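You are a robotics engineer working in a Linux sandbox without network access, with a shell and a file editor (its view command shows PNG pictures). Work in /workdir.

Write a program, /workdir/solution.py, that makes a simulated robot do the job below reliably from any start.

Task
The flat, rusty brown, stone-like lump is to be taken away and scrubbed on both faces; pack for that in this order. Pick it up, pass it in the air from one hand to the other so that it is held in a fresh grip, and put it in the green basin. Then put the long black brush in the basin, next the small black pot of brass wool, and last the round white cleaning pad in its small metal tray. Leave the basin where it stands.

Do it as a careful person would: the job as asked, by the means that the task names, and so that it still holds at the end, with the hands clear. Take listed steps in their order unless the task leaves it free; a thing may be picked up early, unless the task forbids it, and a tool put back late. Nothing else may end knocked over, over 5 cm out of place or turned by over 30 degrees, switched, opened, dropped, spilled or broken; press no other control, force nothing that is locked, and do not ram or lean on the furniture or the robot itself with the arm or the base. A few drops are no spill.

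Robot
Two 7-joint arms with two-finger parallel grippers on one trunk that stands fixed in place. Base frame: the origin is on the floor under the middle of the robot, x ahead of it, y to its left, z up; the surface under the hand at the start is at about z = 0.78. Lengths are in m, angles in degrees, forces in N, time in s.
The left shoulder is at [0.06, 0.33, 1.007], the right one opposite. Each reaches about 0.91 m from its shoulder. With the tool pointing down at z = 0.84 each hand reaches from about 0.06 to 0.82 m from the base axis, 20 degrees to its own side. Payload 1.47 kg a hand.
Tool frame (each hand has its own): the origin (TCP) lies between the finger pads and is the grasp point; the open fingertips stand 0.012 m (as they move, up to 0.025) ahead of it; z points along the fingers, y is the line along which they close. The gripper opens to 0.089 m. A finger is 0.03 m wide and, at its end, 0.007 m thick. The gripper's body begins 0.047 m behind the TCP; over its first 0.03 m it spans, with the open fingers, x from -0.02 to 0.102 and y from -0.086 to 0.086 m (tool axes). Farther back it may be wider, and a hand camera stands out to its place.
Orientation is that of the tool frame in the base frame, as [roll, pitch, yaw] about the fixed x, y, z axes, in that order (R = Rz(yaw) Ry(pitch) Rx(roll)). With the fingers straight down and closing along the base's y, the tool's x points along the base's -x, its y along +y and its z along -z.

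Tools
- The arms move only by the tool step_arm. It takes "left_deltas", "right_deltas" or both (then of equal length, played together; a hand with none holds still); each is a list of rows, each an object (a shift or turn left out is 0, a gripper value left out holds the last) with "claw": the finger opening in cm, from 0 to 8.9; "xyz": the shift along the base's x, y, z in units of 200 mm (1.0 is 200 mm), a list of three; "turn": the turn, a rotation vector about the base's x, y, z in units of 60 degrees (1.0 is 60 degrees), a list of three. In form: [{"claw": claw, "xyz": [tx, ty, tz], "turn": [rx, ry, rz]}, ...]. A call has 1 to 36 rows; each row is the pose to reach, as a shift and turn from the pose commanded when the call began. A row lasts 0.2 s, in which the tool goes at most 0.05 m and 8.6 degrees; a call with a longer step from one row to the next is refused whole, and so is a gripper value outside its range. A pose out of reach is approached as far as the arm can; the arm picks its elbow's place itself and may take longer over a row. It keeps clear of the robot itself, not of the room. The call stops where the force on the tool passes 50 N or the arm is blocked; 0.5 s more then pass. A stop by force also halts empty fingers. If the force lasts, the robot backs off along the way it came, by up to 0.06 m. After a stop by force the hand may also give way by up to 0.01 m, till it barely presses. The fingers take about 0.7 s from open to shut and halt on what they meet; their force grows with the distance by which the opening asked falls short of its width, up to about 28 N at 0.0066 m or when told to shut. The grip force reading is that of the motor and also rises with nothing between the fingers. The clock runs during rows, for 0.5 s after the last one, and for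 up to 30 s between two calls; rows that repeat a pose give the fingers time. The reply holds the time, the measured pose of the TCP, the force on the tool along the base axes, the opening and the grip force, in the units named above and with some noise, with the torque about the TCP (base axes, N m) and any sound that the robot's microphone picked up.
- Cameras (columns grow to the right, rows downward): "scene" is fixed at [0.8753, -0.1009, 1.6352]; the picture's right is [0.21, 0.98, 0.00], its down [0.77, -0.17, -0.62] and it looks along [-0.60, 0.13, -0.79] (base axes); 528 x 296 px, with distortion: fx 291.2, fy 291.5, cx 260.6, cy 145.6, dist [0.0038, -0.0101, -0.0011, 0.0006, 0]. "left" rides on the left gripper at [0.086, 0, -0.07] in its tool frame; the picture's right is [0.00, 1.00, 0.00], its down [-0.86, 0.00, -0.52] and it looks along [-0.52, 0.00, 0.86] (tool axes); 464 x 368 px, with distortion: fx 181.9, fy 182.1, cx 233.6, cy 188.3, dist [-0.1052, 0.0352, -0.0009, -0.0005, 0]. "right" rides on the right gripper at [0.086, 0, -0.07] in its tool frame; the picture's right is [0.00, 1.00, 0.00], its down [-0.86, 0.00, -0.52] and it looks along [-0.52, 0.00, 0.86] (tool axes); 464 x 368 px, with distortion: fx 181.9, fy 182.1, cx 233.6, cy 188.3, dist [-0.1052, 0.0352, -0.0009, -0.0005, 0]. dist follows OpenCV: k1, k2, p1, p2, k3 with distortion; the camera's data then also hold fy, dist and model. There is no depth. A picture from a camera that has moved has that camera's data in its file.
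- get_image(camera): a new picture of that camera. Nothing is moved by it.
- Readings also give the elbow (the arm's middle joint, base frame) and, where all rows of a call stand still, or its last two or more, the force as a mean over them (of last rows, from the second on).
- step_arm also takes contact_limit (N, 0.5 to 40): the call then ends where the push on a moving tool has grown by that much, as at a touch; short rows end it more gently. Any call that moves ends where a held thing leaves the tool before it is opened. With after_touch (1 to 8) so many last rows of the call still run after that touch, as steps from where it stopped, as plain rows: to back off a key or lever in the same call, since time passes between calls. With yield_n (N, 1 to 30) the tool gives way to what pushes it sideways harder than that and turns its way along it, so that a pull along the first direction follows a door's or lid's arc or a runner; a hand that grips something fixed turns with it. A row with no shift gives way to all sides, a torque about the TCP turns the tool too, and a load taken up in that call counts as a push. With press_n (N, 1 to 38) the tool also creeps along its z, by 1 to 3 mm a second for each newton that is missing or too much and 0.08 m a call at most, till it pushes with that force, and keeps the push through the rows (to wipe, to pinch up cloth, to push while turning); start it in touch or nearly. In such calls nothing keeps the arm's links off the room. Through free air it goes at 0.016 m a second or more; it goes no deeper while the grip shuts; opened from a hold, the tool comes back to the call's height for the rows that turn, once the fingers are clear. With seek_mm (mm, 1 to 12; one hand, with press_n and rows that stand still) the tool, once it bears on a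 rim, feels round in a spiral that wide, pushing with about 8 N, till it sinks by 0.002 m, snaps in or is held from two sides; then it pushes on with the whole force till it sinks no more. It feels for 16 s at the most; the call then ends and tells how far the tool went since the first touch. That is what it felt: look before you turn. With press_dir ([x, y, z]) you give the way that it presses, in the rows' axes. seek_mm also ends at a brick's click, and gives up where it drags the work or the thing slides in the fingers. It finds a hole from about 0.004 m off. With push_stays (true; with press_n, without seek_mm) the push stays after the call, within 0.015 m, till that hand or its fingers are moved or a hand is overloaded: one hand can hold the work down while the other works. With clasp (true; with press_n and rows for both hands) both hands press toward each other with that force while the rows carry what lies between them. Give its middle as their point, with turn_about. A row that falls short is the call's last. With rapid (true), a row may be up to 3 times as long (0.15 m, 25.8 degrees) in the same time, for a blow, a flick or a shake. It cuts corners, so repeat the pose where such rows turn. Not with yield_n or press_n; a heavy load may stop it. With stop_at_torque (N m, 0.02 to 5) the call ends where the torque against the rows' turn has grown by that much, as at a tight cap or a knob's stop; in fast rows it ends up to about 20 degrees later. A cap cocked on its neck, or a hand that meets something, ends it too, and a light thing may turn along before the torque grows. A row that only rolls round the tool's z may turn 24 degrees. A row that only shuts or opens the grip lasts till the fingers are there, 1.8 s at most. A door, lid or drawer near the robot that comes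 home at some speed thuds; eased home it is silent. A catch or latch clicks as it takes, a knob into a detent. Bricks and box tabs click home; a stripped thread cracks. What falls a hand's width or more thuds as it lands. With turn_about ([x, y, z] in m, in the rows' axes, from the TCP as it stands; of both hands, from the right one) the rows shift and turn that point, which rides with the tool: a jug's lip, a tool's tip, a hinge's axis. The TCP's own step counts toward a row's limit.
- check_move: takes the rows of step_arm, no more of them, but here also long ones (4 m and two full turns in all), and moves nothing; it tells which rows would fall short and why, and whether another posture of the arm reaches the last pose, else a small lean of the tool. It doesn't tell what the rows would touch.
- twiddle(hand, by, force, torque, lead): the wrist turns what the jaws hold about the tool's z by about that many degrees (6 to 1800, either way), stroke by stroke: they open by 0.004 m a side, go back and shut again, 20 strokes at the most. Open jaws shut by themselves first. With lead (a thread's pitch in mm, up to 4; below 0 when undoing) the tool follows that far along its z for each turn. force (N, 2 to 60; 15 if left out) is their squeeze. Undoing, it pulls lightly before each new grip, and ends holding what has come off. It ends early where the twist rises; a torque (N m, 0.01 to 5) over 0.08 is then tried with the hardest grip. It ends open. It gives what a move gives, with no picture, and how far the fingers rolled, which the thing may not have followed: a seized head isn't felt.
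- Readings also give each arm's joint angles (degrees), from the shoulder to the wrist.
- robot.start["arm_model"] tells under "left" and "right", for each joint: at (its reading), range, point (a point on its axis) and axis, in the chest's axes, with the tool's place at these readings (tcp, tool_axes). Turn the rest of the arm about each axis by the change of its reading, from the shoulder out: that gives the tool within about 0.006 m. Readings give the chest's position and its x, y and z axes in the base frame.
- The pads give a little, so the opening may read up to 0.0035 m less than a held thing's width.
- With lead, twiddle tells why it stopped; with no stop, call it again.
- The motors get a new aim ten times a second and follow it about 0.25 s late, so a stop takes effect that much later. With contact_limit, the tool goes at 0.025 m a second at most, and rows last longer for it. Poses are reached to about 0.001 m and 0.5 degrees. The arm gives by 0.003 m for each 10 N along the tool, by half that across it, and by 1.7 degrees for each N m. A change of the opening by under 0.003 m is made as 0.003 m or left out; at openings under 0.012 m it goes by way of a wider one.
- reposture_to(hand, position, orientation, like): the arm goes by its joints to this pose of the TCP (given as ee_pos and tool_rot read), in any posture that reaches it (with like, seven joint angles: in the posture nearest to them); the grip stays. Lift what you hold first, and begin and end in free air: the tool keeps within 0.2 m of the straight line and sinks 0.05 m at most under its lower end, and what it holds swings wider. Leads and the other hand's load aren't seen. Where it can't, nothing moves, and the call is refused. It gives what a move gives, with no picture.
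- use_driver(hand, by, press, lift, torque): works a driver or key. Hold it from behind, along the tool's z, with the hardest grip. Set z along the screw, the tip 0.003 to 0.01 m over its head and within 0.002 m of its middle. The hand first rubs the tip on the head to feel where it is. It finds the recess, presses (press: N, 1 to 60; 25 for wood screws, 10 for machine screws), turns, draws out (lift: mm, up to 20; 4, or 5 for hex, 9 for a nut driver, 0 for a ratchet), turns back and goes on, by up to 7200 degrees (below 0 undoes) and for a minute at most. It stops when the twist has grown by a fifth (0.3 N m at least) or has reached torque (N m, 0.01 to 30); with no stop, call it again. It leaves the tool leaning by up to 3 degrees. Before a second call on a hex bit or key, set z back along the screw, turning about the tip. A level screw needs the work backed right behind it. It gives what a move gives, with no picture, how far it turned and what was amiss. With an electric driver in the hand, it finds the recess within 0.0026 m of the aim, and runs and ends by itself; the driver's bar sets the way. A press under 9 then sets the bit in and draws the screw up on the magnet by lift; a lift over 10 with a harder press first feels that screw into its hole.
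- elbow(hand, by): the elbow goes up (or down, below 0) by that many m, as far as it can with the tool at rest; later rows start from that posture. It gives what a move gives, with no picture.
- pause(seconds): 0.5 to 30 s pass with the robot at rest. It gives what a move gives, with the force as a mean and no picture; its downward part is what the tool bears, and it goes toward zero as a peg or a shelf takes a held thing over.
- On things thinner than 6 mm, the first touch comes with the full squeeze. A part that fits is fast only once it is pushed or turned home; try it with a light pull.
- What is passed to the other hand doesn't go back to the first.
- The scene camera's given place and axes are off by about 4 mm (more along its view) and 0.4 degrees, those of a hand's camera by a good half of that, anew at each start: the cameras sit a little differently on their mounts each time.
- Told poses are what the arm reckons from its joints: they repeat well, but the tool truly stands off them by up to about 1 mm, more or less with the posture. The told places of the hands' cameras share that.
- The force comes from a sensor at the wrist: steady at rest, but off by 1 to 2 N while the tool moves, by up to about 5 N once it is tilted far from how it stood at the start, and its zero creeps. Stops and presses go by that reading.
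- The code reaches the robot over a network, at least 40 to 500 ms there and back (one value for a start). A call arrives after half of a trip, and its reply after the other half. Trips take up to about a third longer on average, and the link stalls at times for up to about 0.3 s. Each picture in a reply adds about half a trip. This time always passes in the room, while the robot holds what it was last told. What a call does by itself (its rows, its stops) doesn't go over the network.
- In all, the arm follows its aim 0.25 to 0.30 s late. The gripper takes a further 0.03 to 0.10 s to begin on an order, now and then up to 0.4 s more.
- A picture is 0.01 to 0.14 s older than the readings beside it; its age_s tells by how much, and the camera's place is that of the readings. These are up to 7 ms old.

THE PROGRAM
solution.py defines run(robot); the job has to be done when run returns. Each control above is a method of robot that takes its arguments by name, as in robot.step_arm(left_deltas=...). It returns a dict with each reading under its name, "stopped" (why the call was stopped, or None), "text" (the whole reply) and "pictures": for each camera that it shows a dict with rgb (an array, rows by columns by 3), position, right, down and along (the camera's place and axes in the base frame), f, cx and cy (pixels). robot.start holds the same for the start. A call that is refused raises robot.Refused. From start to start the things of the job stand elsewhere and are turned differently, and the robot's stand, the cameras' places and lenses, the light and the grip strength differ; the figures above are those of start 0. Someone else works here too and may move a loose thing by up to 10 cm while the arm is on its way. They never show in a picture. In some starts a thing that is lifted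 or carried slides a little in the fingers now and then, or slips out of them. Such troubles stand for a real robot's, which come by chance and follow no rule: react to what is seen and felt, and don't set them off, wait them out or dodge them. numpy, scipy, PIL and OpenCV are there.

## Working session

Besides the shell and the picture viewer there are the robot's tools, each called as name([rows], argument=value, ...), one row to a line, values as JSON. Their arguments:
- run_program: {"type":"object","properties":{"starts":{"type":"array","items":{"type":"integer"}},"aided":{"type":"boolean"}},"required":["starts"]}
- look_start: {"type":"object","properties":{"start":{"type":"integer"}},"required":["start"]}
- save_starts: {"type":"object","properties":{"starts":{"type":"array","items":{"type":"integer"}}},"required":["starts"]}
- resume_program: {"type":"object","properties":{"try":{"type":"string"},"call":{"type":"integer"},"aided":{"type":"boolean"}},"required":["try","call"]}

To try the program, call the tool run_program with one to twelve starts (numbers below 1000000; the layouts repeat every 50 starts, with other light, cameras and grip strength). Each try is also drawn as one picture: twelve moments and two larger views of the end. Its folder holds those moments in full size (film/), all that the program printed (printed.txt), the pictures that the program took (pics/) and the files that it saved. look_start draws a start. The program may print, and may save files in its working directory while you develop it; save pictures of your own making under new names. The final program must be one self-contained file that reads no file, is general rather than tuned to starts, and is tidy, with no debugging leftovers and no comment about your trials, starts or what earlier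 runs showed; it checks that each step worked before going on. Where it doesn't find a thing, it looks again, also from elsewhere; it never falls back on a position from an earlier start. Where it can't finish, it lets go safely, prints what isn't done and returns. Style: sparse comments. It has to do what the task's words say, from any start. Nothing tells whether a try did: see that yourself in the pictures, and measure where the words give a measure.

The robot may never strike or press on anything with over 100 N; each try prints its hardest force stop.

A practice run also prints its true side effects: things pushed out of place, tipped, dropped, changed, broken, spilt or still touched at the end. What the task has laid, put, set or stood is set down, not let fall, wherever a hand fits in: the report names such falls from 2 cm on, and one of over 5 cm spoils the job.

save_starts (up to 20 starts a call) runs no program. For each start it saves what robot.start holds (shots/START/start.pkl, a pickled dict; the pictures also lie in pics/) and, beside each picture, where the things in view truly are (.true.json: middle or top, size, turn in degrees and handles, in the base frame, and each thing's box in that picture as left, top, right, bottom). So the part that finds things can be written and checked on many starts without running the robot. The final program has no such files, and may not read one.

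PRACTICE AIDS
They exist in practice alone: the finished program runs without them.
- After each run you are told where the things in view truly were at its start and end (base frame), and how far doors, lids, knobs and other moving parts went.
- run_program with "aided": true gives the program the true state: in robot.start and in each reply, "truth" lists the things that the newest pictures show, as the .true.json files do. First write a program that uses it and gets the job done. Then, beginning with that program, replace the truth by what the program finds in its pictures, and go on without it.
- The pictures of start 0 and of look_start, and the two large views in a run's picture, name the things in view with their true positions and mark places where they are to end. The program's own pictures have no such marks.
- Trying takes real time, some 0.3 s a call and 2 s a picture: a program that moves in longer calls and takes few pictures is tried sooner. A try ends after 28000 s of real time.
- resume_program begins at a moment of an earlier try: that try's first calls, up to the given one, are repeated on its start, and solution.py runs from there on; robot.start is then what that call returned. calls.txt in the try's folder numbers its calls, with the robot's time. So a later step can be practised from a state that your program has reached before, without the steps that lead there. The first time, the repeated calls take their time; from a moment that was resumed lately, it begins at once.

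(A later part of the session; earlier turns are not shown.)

```bash
cd /workdir/dev; cat p4_job.py; cat wrap.py; cat build.py; cat ev.sh seg.sh fl.sh x_fall.py
```

```text
# ---------------------------------------------------------------- the job

@dataclass
class Grip:
    hand: Hand
    find: Find
    hold: Hold
    lean: float
    pose: np.ndarray
    out: np.ndarray
    cost: float = 0.0

    @property
    def entry(self):
        """Where the last stretch of the way down begins."""
        return shifted(self.pose, self.out + ENTRY)

    @property
    def hover(self):
        return self.hand.within_reach(raised(backed(shifted(self.pose, self.out), 0.1), SAFE_HEIGHT))

    def resembles(self, other):
        return (self.hand is other.hand and np.linalg.norm(self.pose[:2] - other.pose[:2]) < 0.01
                and abs(self.pose[5] - other.pose[5]) < 25 and abs(self.lean - other.lean) < 10)


@dataclass
class Place:
    xy: np.ndarray
    pose: np.ndarray
    room: float


class Job:
    VIEWPOINTS = [0.66, 0.06], [0.42, -0.2], [0.8, 0.15], [0.5, 0.1], [0.65, -0.22], [0.35, 0.3]
    LEANS = 0, -8, 8, -15, 15, -20, -25, *range(20, 61, 5)

    def __init__(self, robot):
        self.robot, self.reading = robot, robot.start
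        self.left, self.right = Hand(self, "left"), Hand(self, "right")
        self.scene_tint, self.scene_offset = View(robot.start["pictures"]["scene"]).tint, np.zeros(3)
        self.basin = None
        self.contents = np.zeros(self.floor([0, 0]).xy.shape[:2], bool)
        self.passed = False
        self.missed = []
        self.to_do = [Lump(), Brush(), Pot(), Pad()]

    def work(self):
        self.right.unfold()
        self.left.unfold()
        self.locate_basin()
        while self.to_do:
            self.pack(self.to_do[0])
            self.to_do.pop(0)
        self.left.park()
        self.right.park()

    def pack(self, thing):
        self.missed, last_seen, before = [], None, self.contents
        for _ in range(8):
            hand = last_seen is not None and self.pick(thing, self.sightings_near(thing, last_seen))
            if not hand and thing.fell_at is not None and self.passed:
                self.study_basin(self.use(self.left))
                if self.basin_gained(thing, before):
                    return
            hand = hand or self.pick(thing, self.sightings(thing))
            if not hand:
                raise Failure(f"the {thing.name} could not be " + ("picked up" if self.missed else "found in reach"))
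            try:
                last_seen = self.deliver(hand)
                if level_at(last_seen, self.basin) == FLOOR and self.basin_gained(thing, before):
                    return
            except Dropped as slip:
                print(f"{slip}; fetching it again")
                last_seen = thing.fell_at = slip.where
                for hand in (self.right, self.left):
                    hand.rise()
                    hand.open_to(OPEN)
        raise Failure(f"the {thing.name} would not stay in the hand")

    def deliver(self, hand):
        """Takes the load as far as this grip allows, and returns where it was left."""
        load = hand.load
        if not load.thing.bears(load.lean):
            return self.slide_clear(hand)
        hand.rise()
        if isinstance(load.thing, Lump) and hand is self.right:
            return self.put_in_basin(self.left) if self.pass_over(load.thing) else self.put_back(hand)
        if abs(load.lean) > 15 and self.plan_in_basin(hand).room < 0.003:
            return self.bring_nearer(hand)
        return self.put_in_basin(hand)

    def give_up(self):
        """Sets down what is still held and takes the hands away."""
        for hand in (self.left, self.right):
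            try:
                if hand.load:
                    self.put_back(hand)
                else:
                    hand.open_to(hand.width + RELEASE)
                hand.park()
            except (Failure, self.robot.Refused) as failure:
                print(f"While clearing up, {failure}.")

    def use(self, hand):
        (self.right if hand is self.left else self.left).park()
        return hand

    # -- looking

    def floor(self, basin):
        return Grid(basin, 0.13, 0.002)

    def scene(self):
        picture = self.robot.get_image(camera="scene")["pictures"]["scene"]
        return View(picture, self.scene_offset, self.scene_tint, basin=self.basin)

    def survey(self, xy, hand=None):
        """A view from high up, with the camera looking down on this place."""
        hand = self.use(hand or (self.left if xy[1] > -0.05 else self.right))
        yaw = hand.facing(np.asarray(xy))
        pose = make_pose([*xy, TABLE + 0.34], yaw, 22 * heading(yaw))
        hand.travel(shifted(pose, -axes_of(pose) @ CAMERA))
        if not hand.load:
            hand.open_to(OPEN)
        return hand.beyond_load(hand.look_down())

    def locate_basin(self):
        for xy in (None, [0.4, 0.12], [0.45, -0.15]):
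            find = find_basin(self.survey(xy) if xy else self.scene(), np.array([0.45, 0.0]), 0.35)
            if find.score > 0.3:
                self.basin = find.xy
                self.study_basin(self.use(self.left))
                if not xy and np.linalg.norm(self.basin - find.xy) < 0.025:
                    self.scene_offset[:2] = self.basin - find.xy
                return
        raise Failure("the green basin is not in sight")

    def follow_basin(self):
        """Whether the scene camera shows that the basin has been moved; if so, its new place is taken."""
        find = find_basin(self.scene(), self.basin, 0.2)
        moved = find.score > 0.3 and np.linalg.norm(find.xy - self.basin) > 0.015
        if moved:
            self.basin = find.xy
        return moved

    def study_basin(self, hand, yaw=None):
        """Looks into the basin from above, for its place and for what lies in it."""
        yaw = hand.facing(self.basin) if yaw is None else yaw
        lean = hand.load.lean * heading(yaw) if hand.load else (0, 0)
        height = max(TABLE + 0.24, hand.safe_height())
        for _ in range(3):
            hand.travel(make_pose([*(self.basin - 0.02 * heading(yaw)), height], yaw, lean))
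            view, former = hand.look_down(), self.basin
            if hand.load:
                hand.load.thing.review(hand.load, view, hand.pose)
            view = hand.beyond_load(view)
            find = find_basin(view, former, 0.13)
            if find.score > 0.3:
                self.basin = find.xy
            else:
                self.follow_basin()
            if np.linalg.norm(self.basin - former) < 0.03:
                floor = self.floor(self.basin)
                taken, seen = clutter(view, floor)
                self.contents = np.where(seen, taken, self.contents) & (floor.radii(0.13) < 0.115)
                return
        raise Failure("the green basin could not be made out")

    def basin_gained(self, thing, before):
        """Whether enough of the basin's floor has come to be covered for the thing to lie there."""
        added = self.contents & ~ndimage.binary_dilation(before, iterations=2)
        return added.sum() * self.floor(self.basin).cell ** 2 > 0.3 * thing.area

    def sightings_near(self, thing, xy):
        """Likely places round this one, seen from above it and then from beyond the basin's rim."""
        for viewpoint in (xy, self.basin + 0.29 * heading(bearing(xy - self.basin))):
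            view = self.survey(viewpoint)
            for least, half in ((thing.sure, 0.2), (0.3, 0.12)):
                yield from ((find, view) for find in thing.search(view, xy, half, least))

    def sightings(self, thing):
        """Places where the thing may be, likeliest first, from one viewpoint after the other."""
        viewpoints = (None, *self.VIEWPOINTS) if thing.plain_from_afar else (*self.VIEWPOINTS, None)
        for least in (thing.sure, 0.3):
            for xy in viewpoints:
                view = self.survey(xy) if xy else self.scene()
                yield from ((find, view) for find in thing.search(view, np.array([0.58, -0.05]), 0.45, least))

    def recognise(self, thing, view, near, half, least):
        finds = thing.search(view, near, half, least)
        return max(finds, key=lambda find: find.score - 2 * np.linalg.norm(find.xy - near), default=None)

    # -- picking

    def hands_for(self, thing):
        if not isinstance(thing, Lump):
            return [(self.left, 0.0), (self.right, 0.25)]
        return [(self.left, 0.0), (self.right, 4.0)] if self.passed else [(self.right, 0.0)]

    def grip_at(self, thing, hand, find, hold, lean):
        """The grip with the fingertips low beside the thing, leaning about the line along which they close."""
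        facing = hand.facing(find.xy)
        pose = make_pose([0, 0, 0], facing + wrap(hold.yaw - facing), lean * heading(hold.yaw))
        tip = tip_reach(thing.width)
        anchor = placed(np.array([-0.015 * np.clip(lean / 45, -1, 1), 0, tip]), pose)
        lowest = placed(box([-0.015, 0.015], [0], [tip]), pose)[:, 2].min()
        height = level_at(find.xy, self.basin) + thing.tip_height(find)
        pose = shifted(pose, [*(hold.xy - anchor[:2]), height - lowest])
        return Grip(hand, find, hold, lean, pose, hand.way_out(pose, thing.opening))

    def plan_grip(self, thing, find, view, present=None):
        """The grip that is within reach, keeps clear of the basin and leaves the fingers most room."""
        level = level_at(find.xy, self.basin)
        grid = Grid(find.xy, 0.16, 0.002)
        taken, seen = clutter(view.without([thing.body(find, level, 0.004)]), grid)
        ground = Ground(grid, taken & seen)
        shape = gripper_points(thing.opening)
        options = []
        for hand, hand_cost in self.hands_for(thing):
            for hold in thing.holds(find):
                twist = abs(wrap(hold.yaw - hand.facing(find.xy)))
                cost = hand_cost + hold.cost + twist / 900 + 2 * ramp(twist, 95, 165)
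                if present:
                    cost += 0.15 * ramp(abs(wrap(hold.yaw - present.hold.yaw)), 0, 20)
                    cost += 0.5 * (hand is not present.hand)
                options += [(cost + 0.4 * (lean != 0) + abs(lean) / 30 + 1.5 * (not thing.bears(lean)), hand, hold, lean)
                            for lean in self.LEANS]
        best, least = None, 4.0 if level == FLOOR and self.passed else 12.0
        for cost, *choice in sorted(options, key=lambda option: option[0]):
            if cost >= least:
                break
            grip = self.grip_at(thing, choice[0], find, *choice[1:])
            if not grip.hand.reaches(grip.pose):
                continue
            points = placed(shape, grip.pose)
            cost += 1.5 * ramp(ground.clearance(points), 0.008, -0.012)
            way_in = points + np.multiply.outer(np.linspace(0, 1, 4), grip.out + ENTRY)[:, None]
            cost += 12 * ramp(basin_gap(way_in, self.basin, level == FLOOR).min(), 0.005, -0.015)
            cost += 20 * np.linalg.norm(grip.out) + 200 * abs(grip.out @ axes_of(grip.pose)[:, 1])
            cost += 3 * ramp(np.linalg.norm(points[:, :2] - grip.hand.shoulder[:2], axis=1).min(), 0.11, 0.07)
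            cost += 0.6 * sum(grip.resembles(miss) for miss in self.missed)
            if cost < least:
                best, least, grip.cost = grip, cost, cost
        return best

    def pick(self, thing, sightings):
        """Tries one sighting after the other; returns the hand that has the thing."""
        for find, view in sightings:
            while find and len(self.missed) < 15:
                grip, find = self.look_closely(thing, find, view)
                if not grip:
                    break
                if self.close_on(thing, grip):
                    return grip.hand
                self.missed.append(grip)
        return None

    def look_closely(self, thing, find, view):
        """Hovers over the thing until the picture from there confirms a grip; returns that and the newest find."""
        grip = self.plan_grip(thing, find, view)
        for _ in range(4):
            if not grip:
                break
            hand, former = self.use(grip.hand), find
            hand.travel(grip.hover)
            view = hand.look_down()
            find = self.recognise(thing, view, former.xy, 0.14, thing.sure)
            grip = find and self.plan_grip(thing, find, view, grip)
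            if grip and grip.hand is hand and np.linalg.norm(find.xy - former.xy) < 0.03:
                break
        return grip, find

    def close_on(self, thing, grip):
        hand = self.use(grip.hand)
        hand.rise()
        hand.open_to(thing.opening)
        hand.go(grip.hover)
        if not hand.move(grip.entry, touch=5):
            return False
        find = self.recognise(thing, hand.look_down(), grip.find.xy, 0.04, 0.3)
        hold = find and min(thing.holds(find), key=grip.hold.distance)
        if not hold or grip.hold.distance(hold) > 0.009:
            return False
        pose = self.grip_at(thing, hand, find, hold, grip.lean).pose
        pose[5] = grip.pose[5] + wrap(pose[5] - grip.pose[5])
        hand.go(shifted(pose, 0.75 * (grip.out + ENTRY)))
        hand.move(pose, touch=4)
        if hand.pose[2] < pose[2] + 0.003:
            down = hand.pose
            if hold.nudge is not None:
                hand.move(shifted(down, [*hold.nudge, 0]))
            if thing.fits(hand.squeeze()):
                level = level_at(find.xy, self.basin)
                hand.load = Load(thing, hand.width, in_tool(thing.body(find, level), down), find, level, down)
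                return True
        hand.open_to(thing.opening)
        return False

    # -- passing the lump

    def taking_pose(self, lump, centre, axes, giver):
        """The pose with a finger on either face of the lump, from the side away from the giver's camera."""
        normal = axes[:, 2] * np.sign(-axes[:, 2] @ axes_of(giver)[:, 2])
        across = axes_of(giver)[:, 0]
        along = across - (across @ normal) * normal
        along /= np.linalg.norm(along)
        point = centre + (0.008 - tip_reach(lump.height)) * along
        return pose_of(point, np.column_stack([np.cross(normal, along), normal, along]))

    def pass_over(self, lump):
        """The right hand offers the lump by its edges, and the left takes it by its faces."""
        giver, taker = self.right, self.left
        load = giver.load
        centre, axes = lump.frame(load.find, load.level)
        centre, axes = in_tool(centre, load.pose), axes_of(load.pose).T @ axes
        meeting = np.maximum(self.basin + [-0.02, -0.32], [0.3, -0.28])
        giver.travel(make_pose([*meeting, TABLE + 0.17], PASSING, (load.lean - 15) * heading(PASSING)))
        frame = self.take_over(lump, (placed(centre, giver.pose), axes_of(giver.pose) @ axes))
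        if not frame:
            taker.park()
            return False
        body = in_tool(lump.corners(*frame), taker.pose)
        spare = self.laying_pose(body, meeting + 0.03 * heading(PASSING), TABLE)
        taker.load = Load(lump, taker.width, body, load.find, TABLE, spare, by_faces=True)
< truncated lines 328-383 >
...n(axis=-1)
            room = np.minimum(ground.clearance(points), gap)
            cost = 12 * ramp(room, margin, -0.03) + 12 * ramp(gap, 0, -0.03) + wish(load.find.angle + turn)
            cost += 2 * ramp(abs(yaw - facing), 100, 165)
            cost += 3 * ramp(np.linalg.norm((shift - 0.269 * axes_of(pose)[:, 2] - hand.shoulder)[:, :2], axis=1), 0.22, 0.1)
            for k in np.argsort(cost):
                if cost[k] >= least:
                    break
                if hand.reaches(shifted(pose, shift[k])):
                    best, least = Place(places[k], shifted(pose, shift[k]), room[k]), cost[k]
        if not best:
            raise Failure(f"there is no place for the {load.thing.name} within reach")
        return best

    def plan_in_basin(self, hand):
        thing = hand.load.thing
        if hand.load.by_faces:
            return Place(self.basin + thing.spot, self.laying_pose(hand.load.body, self.basin + thing.spot, FLOOR), 1)
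        places = Grid([0, 0], 0.076, 0.004).xy.reshape(-1, 2)
        places = places[np.linalg.norm(places, axis=1) < 0.077]

        def wish(angle):
            askew = 0 if thing.spot_angle is None else abs(wrap(2 * (angle - thing.spot_angle))) / 2
            return np.linalg.norm(places - thing.spot, axis=1) / 0.04 + askew / 30

        return self.plan_place(hand, Ground(self.floor(self.basin), self.contents), self.basin + places, wish, 0.009)

    def set_down(self, hand, pose, leeway):
        """Lowers the load till it touches and lets go, unless it touches higher up than the leeway allows."""
        touch = 5 if hand.load.by_faces else hand.load.thing.touch
        way = hand.load.way_down(pose)
        hand.travel(raised(way[0], hand.safe_height()))
        way = [shifted(way[0], 0.045 * UP), *way[:-1], shifted(pose, -0.012 * UP)]
        touched = not all(hand.move(stage, touch if stage is way[-1] else 5) for stage in way)
        if touched and hand.pose[2] < pose[2] + leeway:
            hand.let_go()
        hand.rise()
        return hand.load is None

    def put_in_basin(self, hand):
        """Carries the load low and straight to its place; looks into the basin again if it finds no rest there."""
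        for leeway in (0.018, 0.025, 0.04, 0.04):
            place = self.plan_in_basin(hand)
            hand.travel(raised(place.pose, hand.safe_height()))
            if not self.follow_basin() and self.set_down(hand, place.pose, leeway):
                self.study_basin(hand)
                return place.xy
            if not hand.load.by_faces:
                self.study_basin(hand, place.pose[5])
        raise Failure(f"the {hand.load.thing.name} could not be set down in the basin")

    def put_back(self, hand):
        load = hand.load
        if not self.set_down(hand, shifted(load.pose, hand.way_out(load.pose, OPEN)), 0.12):
            raise Failure(f"the {load.thing.name} could not be put back")
        return load.find.xy

    def bring_nearer(self, hand):
        """Lays a thing that only a steeply leaning hand could reach on a free part of the bench."""
        for middle in ([0.42, -0.22], [0.62, -0.05], [0.42, -0.22]):
            grid = Grid(middle, 0.32, 0.002)
            taken, seen = clutter(self.survey(middle, hand), grid)
            places = Grid(middle, 0.14, 0.01).xy.reshape(-1, 2)
            place = self.plan_place(hand, Ground(grid, taken | ~seen), places,
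                                    lambda _: 5 * np.linalg.norm(places - middle, axis=1), 0.02)
            if place.room > 0.003 and self.set_down(hand, place.pose, 0.012):
                return place.xy
        raise Failure(f"there is no free place to take the {hand.load.thing.name} in a better grip")

    def slide_clear(self, hand):
        """Draws the lump, which a steeply leaning hand can't carry, along the bench away from the basin."""
        load, start = hand.load, hand.pose
        grid = Grid(load.find.xy, 0.25, 0.002)
        taken, seen = clutter(self.scene().without([placed(load.body * 1.2, start), *arm_hulls(start)]), grid)
        ground = Ground(grid, taken & seen)
        shape = placed(np.vstack([load.body, gripper_points(OPEN)]), start)

        def cost(shift):
            points = shape + np.multiply.outer([0.5, 1.0], np.r_[shift, 0])[:, None]
            gap = basin_gap(points, self.basin, False).min()
            apart = np.linalg.norm(load.find.xy + shift - self.basin)
            return (4 * ramp(ground.clearance(points).min(), 0.01, -0.03) + 10 * ramp(gap, 0.01, -0.02)
                    + 3 * ramp(apart, 0.27, 0.18) + 10 * (not hand.reaches(shifted(start, [*shift, 0]))))

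        shift = min(np.vstack([circle(radius) for radius in (0.05, 0.075, 0.1)]), key=cost)
        hand.move(shifted(start, [*shift, 0]), touch=20)
        where = load.find.xy + hand.pose[:2] - start[:2]
        hand.let_go()
        hand.rise()
        return where


def run(robot):
    job = Job(robot)
    try:
        job.work()
        print("All four things are in the basin.")
    except (Failure, robot.Refused) as failure:
        print(f"Stopped: {failure}. Not in the basin: {', '.join(thing.name for thing in job.to_do) or 'nothing'}.")
        job.give_up()


# ================= development wrapper =================
import sys as _sys, pickle as _pickle, traceback as _tb, time as _time
_run = run
_WAS = {}; _REC = []; _TRUTH = {}; _LAST = {}
_NAMES = {'Lump': 'rusty scrap iron lump', 'Brush': 'flux brush', 'Pot': 'brass wool tip cleaner', 'Pad': 'alcohol pad'}
def _r(x, n=3): return np.round(np.asarray(x, float), n).tolist()
class _Proxy:
    def __init__(s, robot): s.r = robot; s.start = robot.start; s.Refused = robot.Refused; s.n = 0; s.t = 0
    def __getattr__(s, name):
        def call(**k):
            s.n += 1
            r = getattr(s.r, name)(**k)
            s.t = r.get('time', s.t)
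            _LAST['now'] = {t['name']: t for t in r.get('truth', []) if 'centre' in t}
            for n, t in _LAST['now'].items():
                old = _WAS.get(n); _WAS[n] = t; job = _LAST.get('job')
                held = job and job.to_do and n == _NAMES[type(job.to_do[0]).__name__] and (job.left.load or job.right.load)
                d = old and np.linalg.norm(np.array(t['centre']) - old['centre'])
                if old and d > 0.006 and n != 'insulation offcut' and not held and not _WAS.get(('held', n)): print(f'  MOVED call {s.n} {n} {old["centre"]} -> {t["centre"]} d {d:.3f} yaw {old.get("yaw")} -> {t.get("yaw")} tilt {t.get("tilt")}')
                _WAS['held', n] = bool(held)
            job = _LAST.get('job')
            if job and job.to_do:
                t = _LAST['now'].get(_NAMES[type(job.to_do[0]).__name__])
                for h in (job.left, job.right):
                    if not h.load: _WAS.pop(h.side, None)
                    elif t and h.side + '_ee_pos' in r:
                        ax = Rotation.from_euler('xyz', r[h.side+'_tool_rot'], degrees=True).as_matrix()
                        now = (np.array(t['centre']) - r[h.side+'_ee_pos']) @ ax * 1000
                        old = _WAS.get(h.side); _WAS[h.side] = now, t['tilt'], s.t
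                        if old and np.linalg.norm(now - old[0]) > 2.2 and not k.get('contact_limit') and 'claw' not in str(k):
                            print(f'  SLID call {s.n} t {old[2]:.0f}-{s.t:.0f} {h.side} {job.to_do[0].name} {_r(old[0],0)} -> {_r(now,0)} tilt {old[1]} -> {t["tilt"]} z {t["centre"][2]} w {r[h.side+"_gripper_width"]} {(r.get("stopped") or "")[:90]}')
            if name == 'get_image':
                _LAST['pic'] = r['pictures'][k['camera']]; _LAST['cam'] = k['camera']
                _LAST['truth'] = {t['name']: t for t in r.get('truth', []) if 'centre' in t}
                _TRUTH.update(_LAST['truth'])
            return r
        return call
def _wrap(cls, name, after=None, before=None):
    f = getattr(cls, name)
    def g(*a, **k):
        if before: before(*a, **k)
        r = f(*a, **k)
        if after: after(r, *a, **k)
        return r
    setattr(cls, name, g)
def _caller(skip=()):
    return [f.name for f in _tb.extract_stack() if f.name not in ('g', '_caller', '_seen', '<lambda>', 'look', 'scene', 'look_down')][-1]
def _seen(view, obj, *a, **k):
    view.id = len(_REC); view.truth = _LAST['truth']; job = _LAST['job']
    _REC.append(dict(view=dict(view.__dict__, rgb=view.rgb.astype('u1'), clear=view.clear.astype('u1')), cam=_LAST['cam'], by=_caller(), thing=type(job.to_do[0]).__name__ if job.to_do else None,
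                     known=dict(_TRUTH), left=job.left.pose, right=job.right.pose, widths=(job.left.width, job.right.width), basin=job.basin, call=job.robot.n))
    print(f'  pic {view.id} {_LAST["cam"]} {_REC[-1]["by"]} call {job.robot.n}')
def _moved(r, h, goal, touch=None):
    R = h.job.reading; e = h.pose - goal; x = ''
    t = h.job.to_do and _LAST.get('now', {}).get(_NAMES[type(h.job.to_do[0]).__name__])
    if t and np.linalg.norm(t['centre']-h.pose[:3]) < 0.1: x = f"IN {_r(in_tool(np.array(t['centre']), h.pose)*1000,0)} tilt {t['tilt']} yaw {wrap(t['yaw']-h.pose[5]):.0f}"
    print(f'  [{h.job.robot.n} {R["time"]:.0f}s] {h.side[0]} {_r(goal[:3])} {_r(goal[3:],0)} {"T" if touch else ""} err {_r(e[:3]*1000,1)} {np.abs(e[3:]).max():.1f} w {h.width} q {_r(R[h.side+"_joint angles"],0)} F {R[h.side+"_contact_force"]} {x} {(r or "")[:70]}')
def _found(r, thing, view, near, half, least):
    t = view.truth.get(_NAMES[type(thing).__name__])
    for f in r[:3]:
        print(f'  find {thing.name} pic {view.id} score {f.score:.2f} {_r(f.xy)} ang {f.angle:.0f} roll {f.roll}', t and f'ERR {_r((f.xy-t["centre"][:2])*1000,1)} yaw {wrap(f.angle-t["yaw"]):.1f} tilt {t["tilt"]}')
    if not r: print(f'  find {thing.name} pic {view.id} none', t and t['centre'])
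def _true_find(thing, view, near, half):
    t = view.truth.get(_NAMES[type(thing).__name__])
    if not t or np.abs(np.array(t['centre'][:2]) - near).max() > half: return []
    return [Find(1.0, np.array(t['centre'][:2]), t['yaw'] if isinstance(thing, Brush) else 0.0)]
def run(robot):
    out = _sys.stdout; _sys.stdout = open('log.txt', 'w'); t0 = _time.process_time()
    for cls in (Lump, Brush, Pot, Pad):
        if cls.__name__ in _USE_TRUTH: cls.find = _true_find
    _wrap(Thing, 'search', _found)
    _wrap(Job, '__init__', lambda r, job, robot: (_LAST.update(job=job), print('offsets', _r(job.left.mount.offset()*1000,1), _r(job.right.mount.offset()*1000,1), 'tints', _r(job.left.tint), _r(job.right.tint), _r(job.scene_tint))))
    _wrap(Hand, 'look', _seen); _wrap(Job, 'scene', _seen); _wrap(Hand, 'glide', _moved)
    _wrap(Hand, 'squeeze', lambda r, h: print('  squeeze', h.side, h.width, h.job.reading[h.side+'_gripper_force'], h.job.reading[h.side+'_contact_force']))
    _wrap(Hand, 'unfold', lambda r, h: print('  unfold', h.side, _r(h.pose), h.job.reading[h.side+'_joint angles']))
    _wrap(Job, 'plan_grip', lambda r, *a: print('  grip', r and (r.hand.side, _r(r.pose[:3]), _r(r.pose[3:],0), 'cost %.2f'%r.cost)))
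    _wrap(Job, 'plan_place', lambda r, job, *a: print('  place', _r(r.pose[:3]), _r(r.pose[3:],0), 'rel', _r(r.xy-job.basin), 'room', _r(r.room)))
    _wrap(Job, 'basin_gained', lambda r, job, th, before: print('  gained', r, round((job.contents & ~ndimage.binary_dilation(before, iterations=2)).sum()*0.04, 1)))
    _wrap(Job, 'follow_basin', lambda r, job: print('  follow', r))
    _wrap(Job, 'study_basin', lambda r, job, *a: print('  basin', _r(job.basin), 'basin' in _TRUTH and _r((job.basin-_TRUTH['basin']['centre'][:2])*1000,1), 'taken cm2', job.contents.sum()*0.04))
    _wrap(Hand, 'slip_out', lambda r, h: _moved(h.job.reading['stopped'], h, h.pose))
    def held(r, lump, views, centre, axes, tool):
        t = views[-1].truth.get(_NAMES['Lump'])
        print('  held: shift', _r((r[0]-centre)@tool*1000,1), 'turn', _r(Rotation.from_matrix(r[1]@axes.T).as_rotvec(degrees=True)@tool,1), 'agree %.2f' % r[2], t and ('ERR', _r((r[0]-t['centre'])@tool*1000,1), t['tilt'], round(np.degrees(np.arccos(r[1][2,2])))))
    _wrap(Lump, 'fit_held', held)
    def reviewed(r, b, load, view, pose):
        t = view.truth.get(_NAMES['Brush'])
        print('  review: swing', load.swing, 'middle', _r(load.body.mean(axis=0)*1000,0), t and ('TRUE', _r(in_tool(np.array(t['centre']), pose)*1000,0), t['tilt']))
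    _wrap(Brush, 'review', reviewed)
    for name in ('pack', 'pick', 'close_on', 'pass_over', 'put_in_basin', 'bring_nearer', 'slide_clear', 'put_back', 'give_up'):
        _wrap(Job, name, before=lambda job, *a, name=name: print(name.upper(), job.to_do and job.to_do[0].name))
    try: _run(_Proxy(robot))
    except Exception: _tb.print_exc(file=_sys.stdout)
    finally:
        _pickle.dump(_REC, open('rec.pkl', 'wb')); print('cpu %.0f s' % (_time.process_time()-t0), 'pics', len(_REC), 'calls', _LAST['job'].robot.n)
        _sys.stdout.close(); _sys.stdout = out
        L = open('log.txt').read().splitlines()
        print('\n'.join(l[:200] for l in L[1:] if l[0] != ' ' and not l.split()[0].isupper())[-600:])
import sys
s=''.join(open(f'/workdir/dev/{p}.py').read() for p in ('p1_core','p2_vision','p3_motion','p4_job'))
open('/workdir/dev/prog.py','w').write(s)
if 'final' not in sys.argv: s+=open('/workdir/dev/wrap.py').read()+f'_USE_TRUTH = {sys.argv[1:]}\n'
open('/workdir/solution.py','w').write(s)
#!/bin/bash
for d in /workdir/runs/$1_start*; do echo "== $(basename $d) $(tail -1 $d/log.txt)"; grep -E "MOVED|SLID|slipped|Stopped|Error|^(BRING|SLIDE|PUT_BACK|GIVE)" $d/log.txt | cut -c1-210; done
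#!/bin/bash
# seg.sh RUN FROMCALL TOCALL
awk -v a=$2 -v b=$3 '{ if (match($0,/^  \[[0-9]+ /)) c=substr($0,4,RLENGTH-4)+0; if (c>=a && c<=b) print }' /workdir/runs/$1/log.txt | sed -E 's/ q \[[^]]*\]//; s/\.0([],])/\1/g; s/ err \[[^]]*\] [0-9.]+//' | cut -c1-${4:-190}
#!/bin/bash
for d in /workdir/runs/$1*; do echo == $d; grep -E "^PICK|find|squeeze|review|Stopped|Error|File|stopped in|grip|MOVED|SLID" $d/log.txt | grep -v "neck board" | sed -E 's/ q \[[^]]*\]//; s/\.0([], ])/\1/g; s/ err \[[^]]*\] [0-9.]+//; s/find black brush//' | cut -c1-120 | head -${2:-50}; done

_deliver = Job.deliver
def _fall(self, hand):
    thing = hand.load.thing
    if thing.fell_at is not None or type(thing).__name__ not in _FALL: return _deliver(self, hand)
    rng = np.random.default_rng(int(abs(self.left.tint[0]) * 1e7) % 10000 + len(self.to_do))
    hand.rise()
    if isinstance(thing, Lump):
        self.pass_over(thing); hand = self.left; hand.rise()
    goal = raised(self.plan_in_basin(hand).pose, hand.safe_height())
    share = rng.uniform(0.0, 1.0)
    hand.go(hand.pose + share * (goal - hand.pose))
    print('FALL', thing.name, round(share, 2), _r(hand.pose), 'r', _r(np.linalg.norm(hand.pose[:2] - self.basin)))
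    hand.open_to(min(OPEN, hand.width + 0.012)); self.robot.pause(seconds=1)
    print('FELL', _LAST['now'].get(_NAMES[type(thing).__name__]))
    raise Dropped('forced', hand.pose[:2])
Job.deliver = _fall
```

```bash
cd /workdir/dev; sed -n 322,388p p4_job.py; python build.py; wc -l ../solution.py
```

```text
        if not frame:
            taker.park()
            return False
        body = in_tool(lump.corners(*frame), taker.pose)
        spare = self.laying_pose(body, meeting + 0.03 * heading(PASSING), TABLE)
        taker.load = Load(lump, taker.width, body, load.find, TABLE, spare, by_faces=True)
        giver.open_to(OPEN)
        giver.go(backed(giver.pose, 0.06))
        taker.check_load()
        self.passed = True
        giver.park()
        return True

    def take_over(self, lump, frame):
        """Closes the left hand on the lump. Returns how the lump sits, or None if it hangs too crookedly."""
        giver, taker = self.right, self.left
        goal = self.taking_pose(lump, *frame, giver.pose)
        taker.open_to(0.046)
        taker.travel(make_pose(backed(goal, 0.16)[:3] + 0.04 * UP, goal[5]))
        taker.go(backed(goal, 0.16))
        for _ in range(3):
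            taker.go(backed(goal, 0.075))
            giver.check_load()
            views = [giver.look(), taker.look(finger_hulls(giver.pose, giver.width, 0.001))]
            *frame, agreement = lump.fit_held(views, *frame, axes_of(giver.pose))
            goal = self.taking_pose(lump, *frame, giver.pose)
            toward_fingertips = axes_of(goal)[:, 2] @ axes_of(giver.pose)[:, 2]
            if agreement < 0.7 or not -0.55 < toward_fingertips < 0.2:
                break
            taker.go(backed(goal, 0.07))
            giver.check_load()
            if taker.move(goal, touch=3) and 0.02 < taker.squeeze() < 0.029:
                return frame
            taker.open_to(0.046)
        giver.check_load()
        taker.go(backed(taker.pose, 0.06))
        return None

    def laying_pose(self, body, xy, level):
        """The pose that rests the low edge of the lump, held by its faces, so that it comes to lie at xy."""
        pose = make_pose([0, 0, 0], PASSING + 90, 48 * heading(PASSING))
        points = placed(body, pose)
        foot = points[points[:, 2].argmin()]
        middle, way = points.mean(axis=0) - foot, heading(PASSING)
        aside = middle[:2] - (middle[:2] @ way) * way
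        return shifted(pose, at_height(xy + 0.85 * np.hypot(middle[:2] @ way, middle[2]) * way - aside, level) - foot)

    # -- putting down

    def plan_place(self, hand, ground, places, wish, margin):
        """The place and pose that best fit the wish and leave the load and the hand this margin all round."""
        load, level = hand.load, level_at(places.mean(axis=0), self.basin)
        shape = np.vstack([load.body, gripper_points(min(OPEN, load.width + RELEASE))])
        facing = hand.facing(places.mean(axis=0))
        best, least = None, np.inf
        for yaw in facing + np.arange(-150, 151, 10):
            turn = yaw - load.pose[5]
            pose = make_pose([0, 0, 0], yaw, spin(turn) @ load.pose[3:5])
            body, tips = placed(load.body, pose), placed(finger_points(load.width), pose)
            shift = at_height(places - body[:, :2].mean(axis=0), level - min(body[:, 2].min(), tips[:, 2].min()))
            points = placed(shape, pose) + shift[:, None]
            gap = basin_gap(points, self.basin, level == FLOOR).min(axis=-1)
            room = np.minimum(ground.clearance(points), gap)
            cost = 12 * ramp(room, margin, -0.03) + 12 * ramp(gap, 0, -0.03) + wish(load.find.angle + turn)
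            cost += 2 * ramp(abs(yaw - facing), 100, 165)
            cost += 3 * ramp(np.linalg.norm((shift - 0.269 * axes_of(pose)[:, 2] - hand.shoulder)[:, :2], axis=1), 0.22, 0.1)
            for k in np.argsort(cost):
1568 ../solution.py
```

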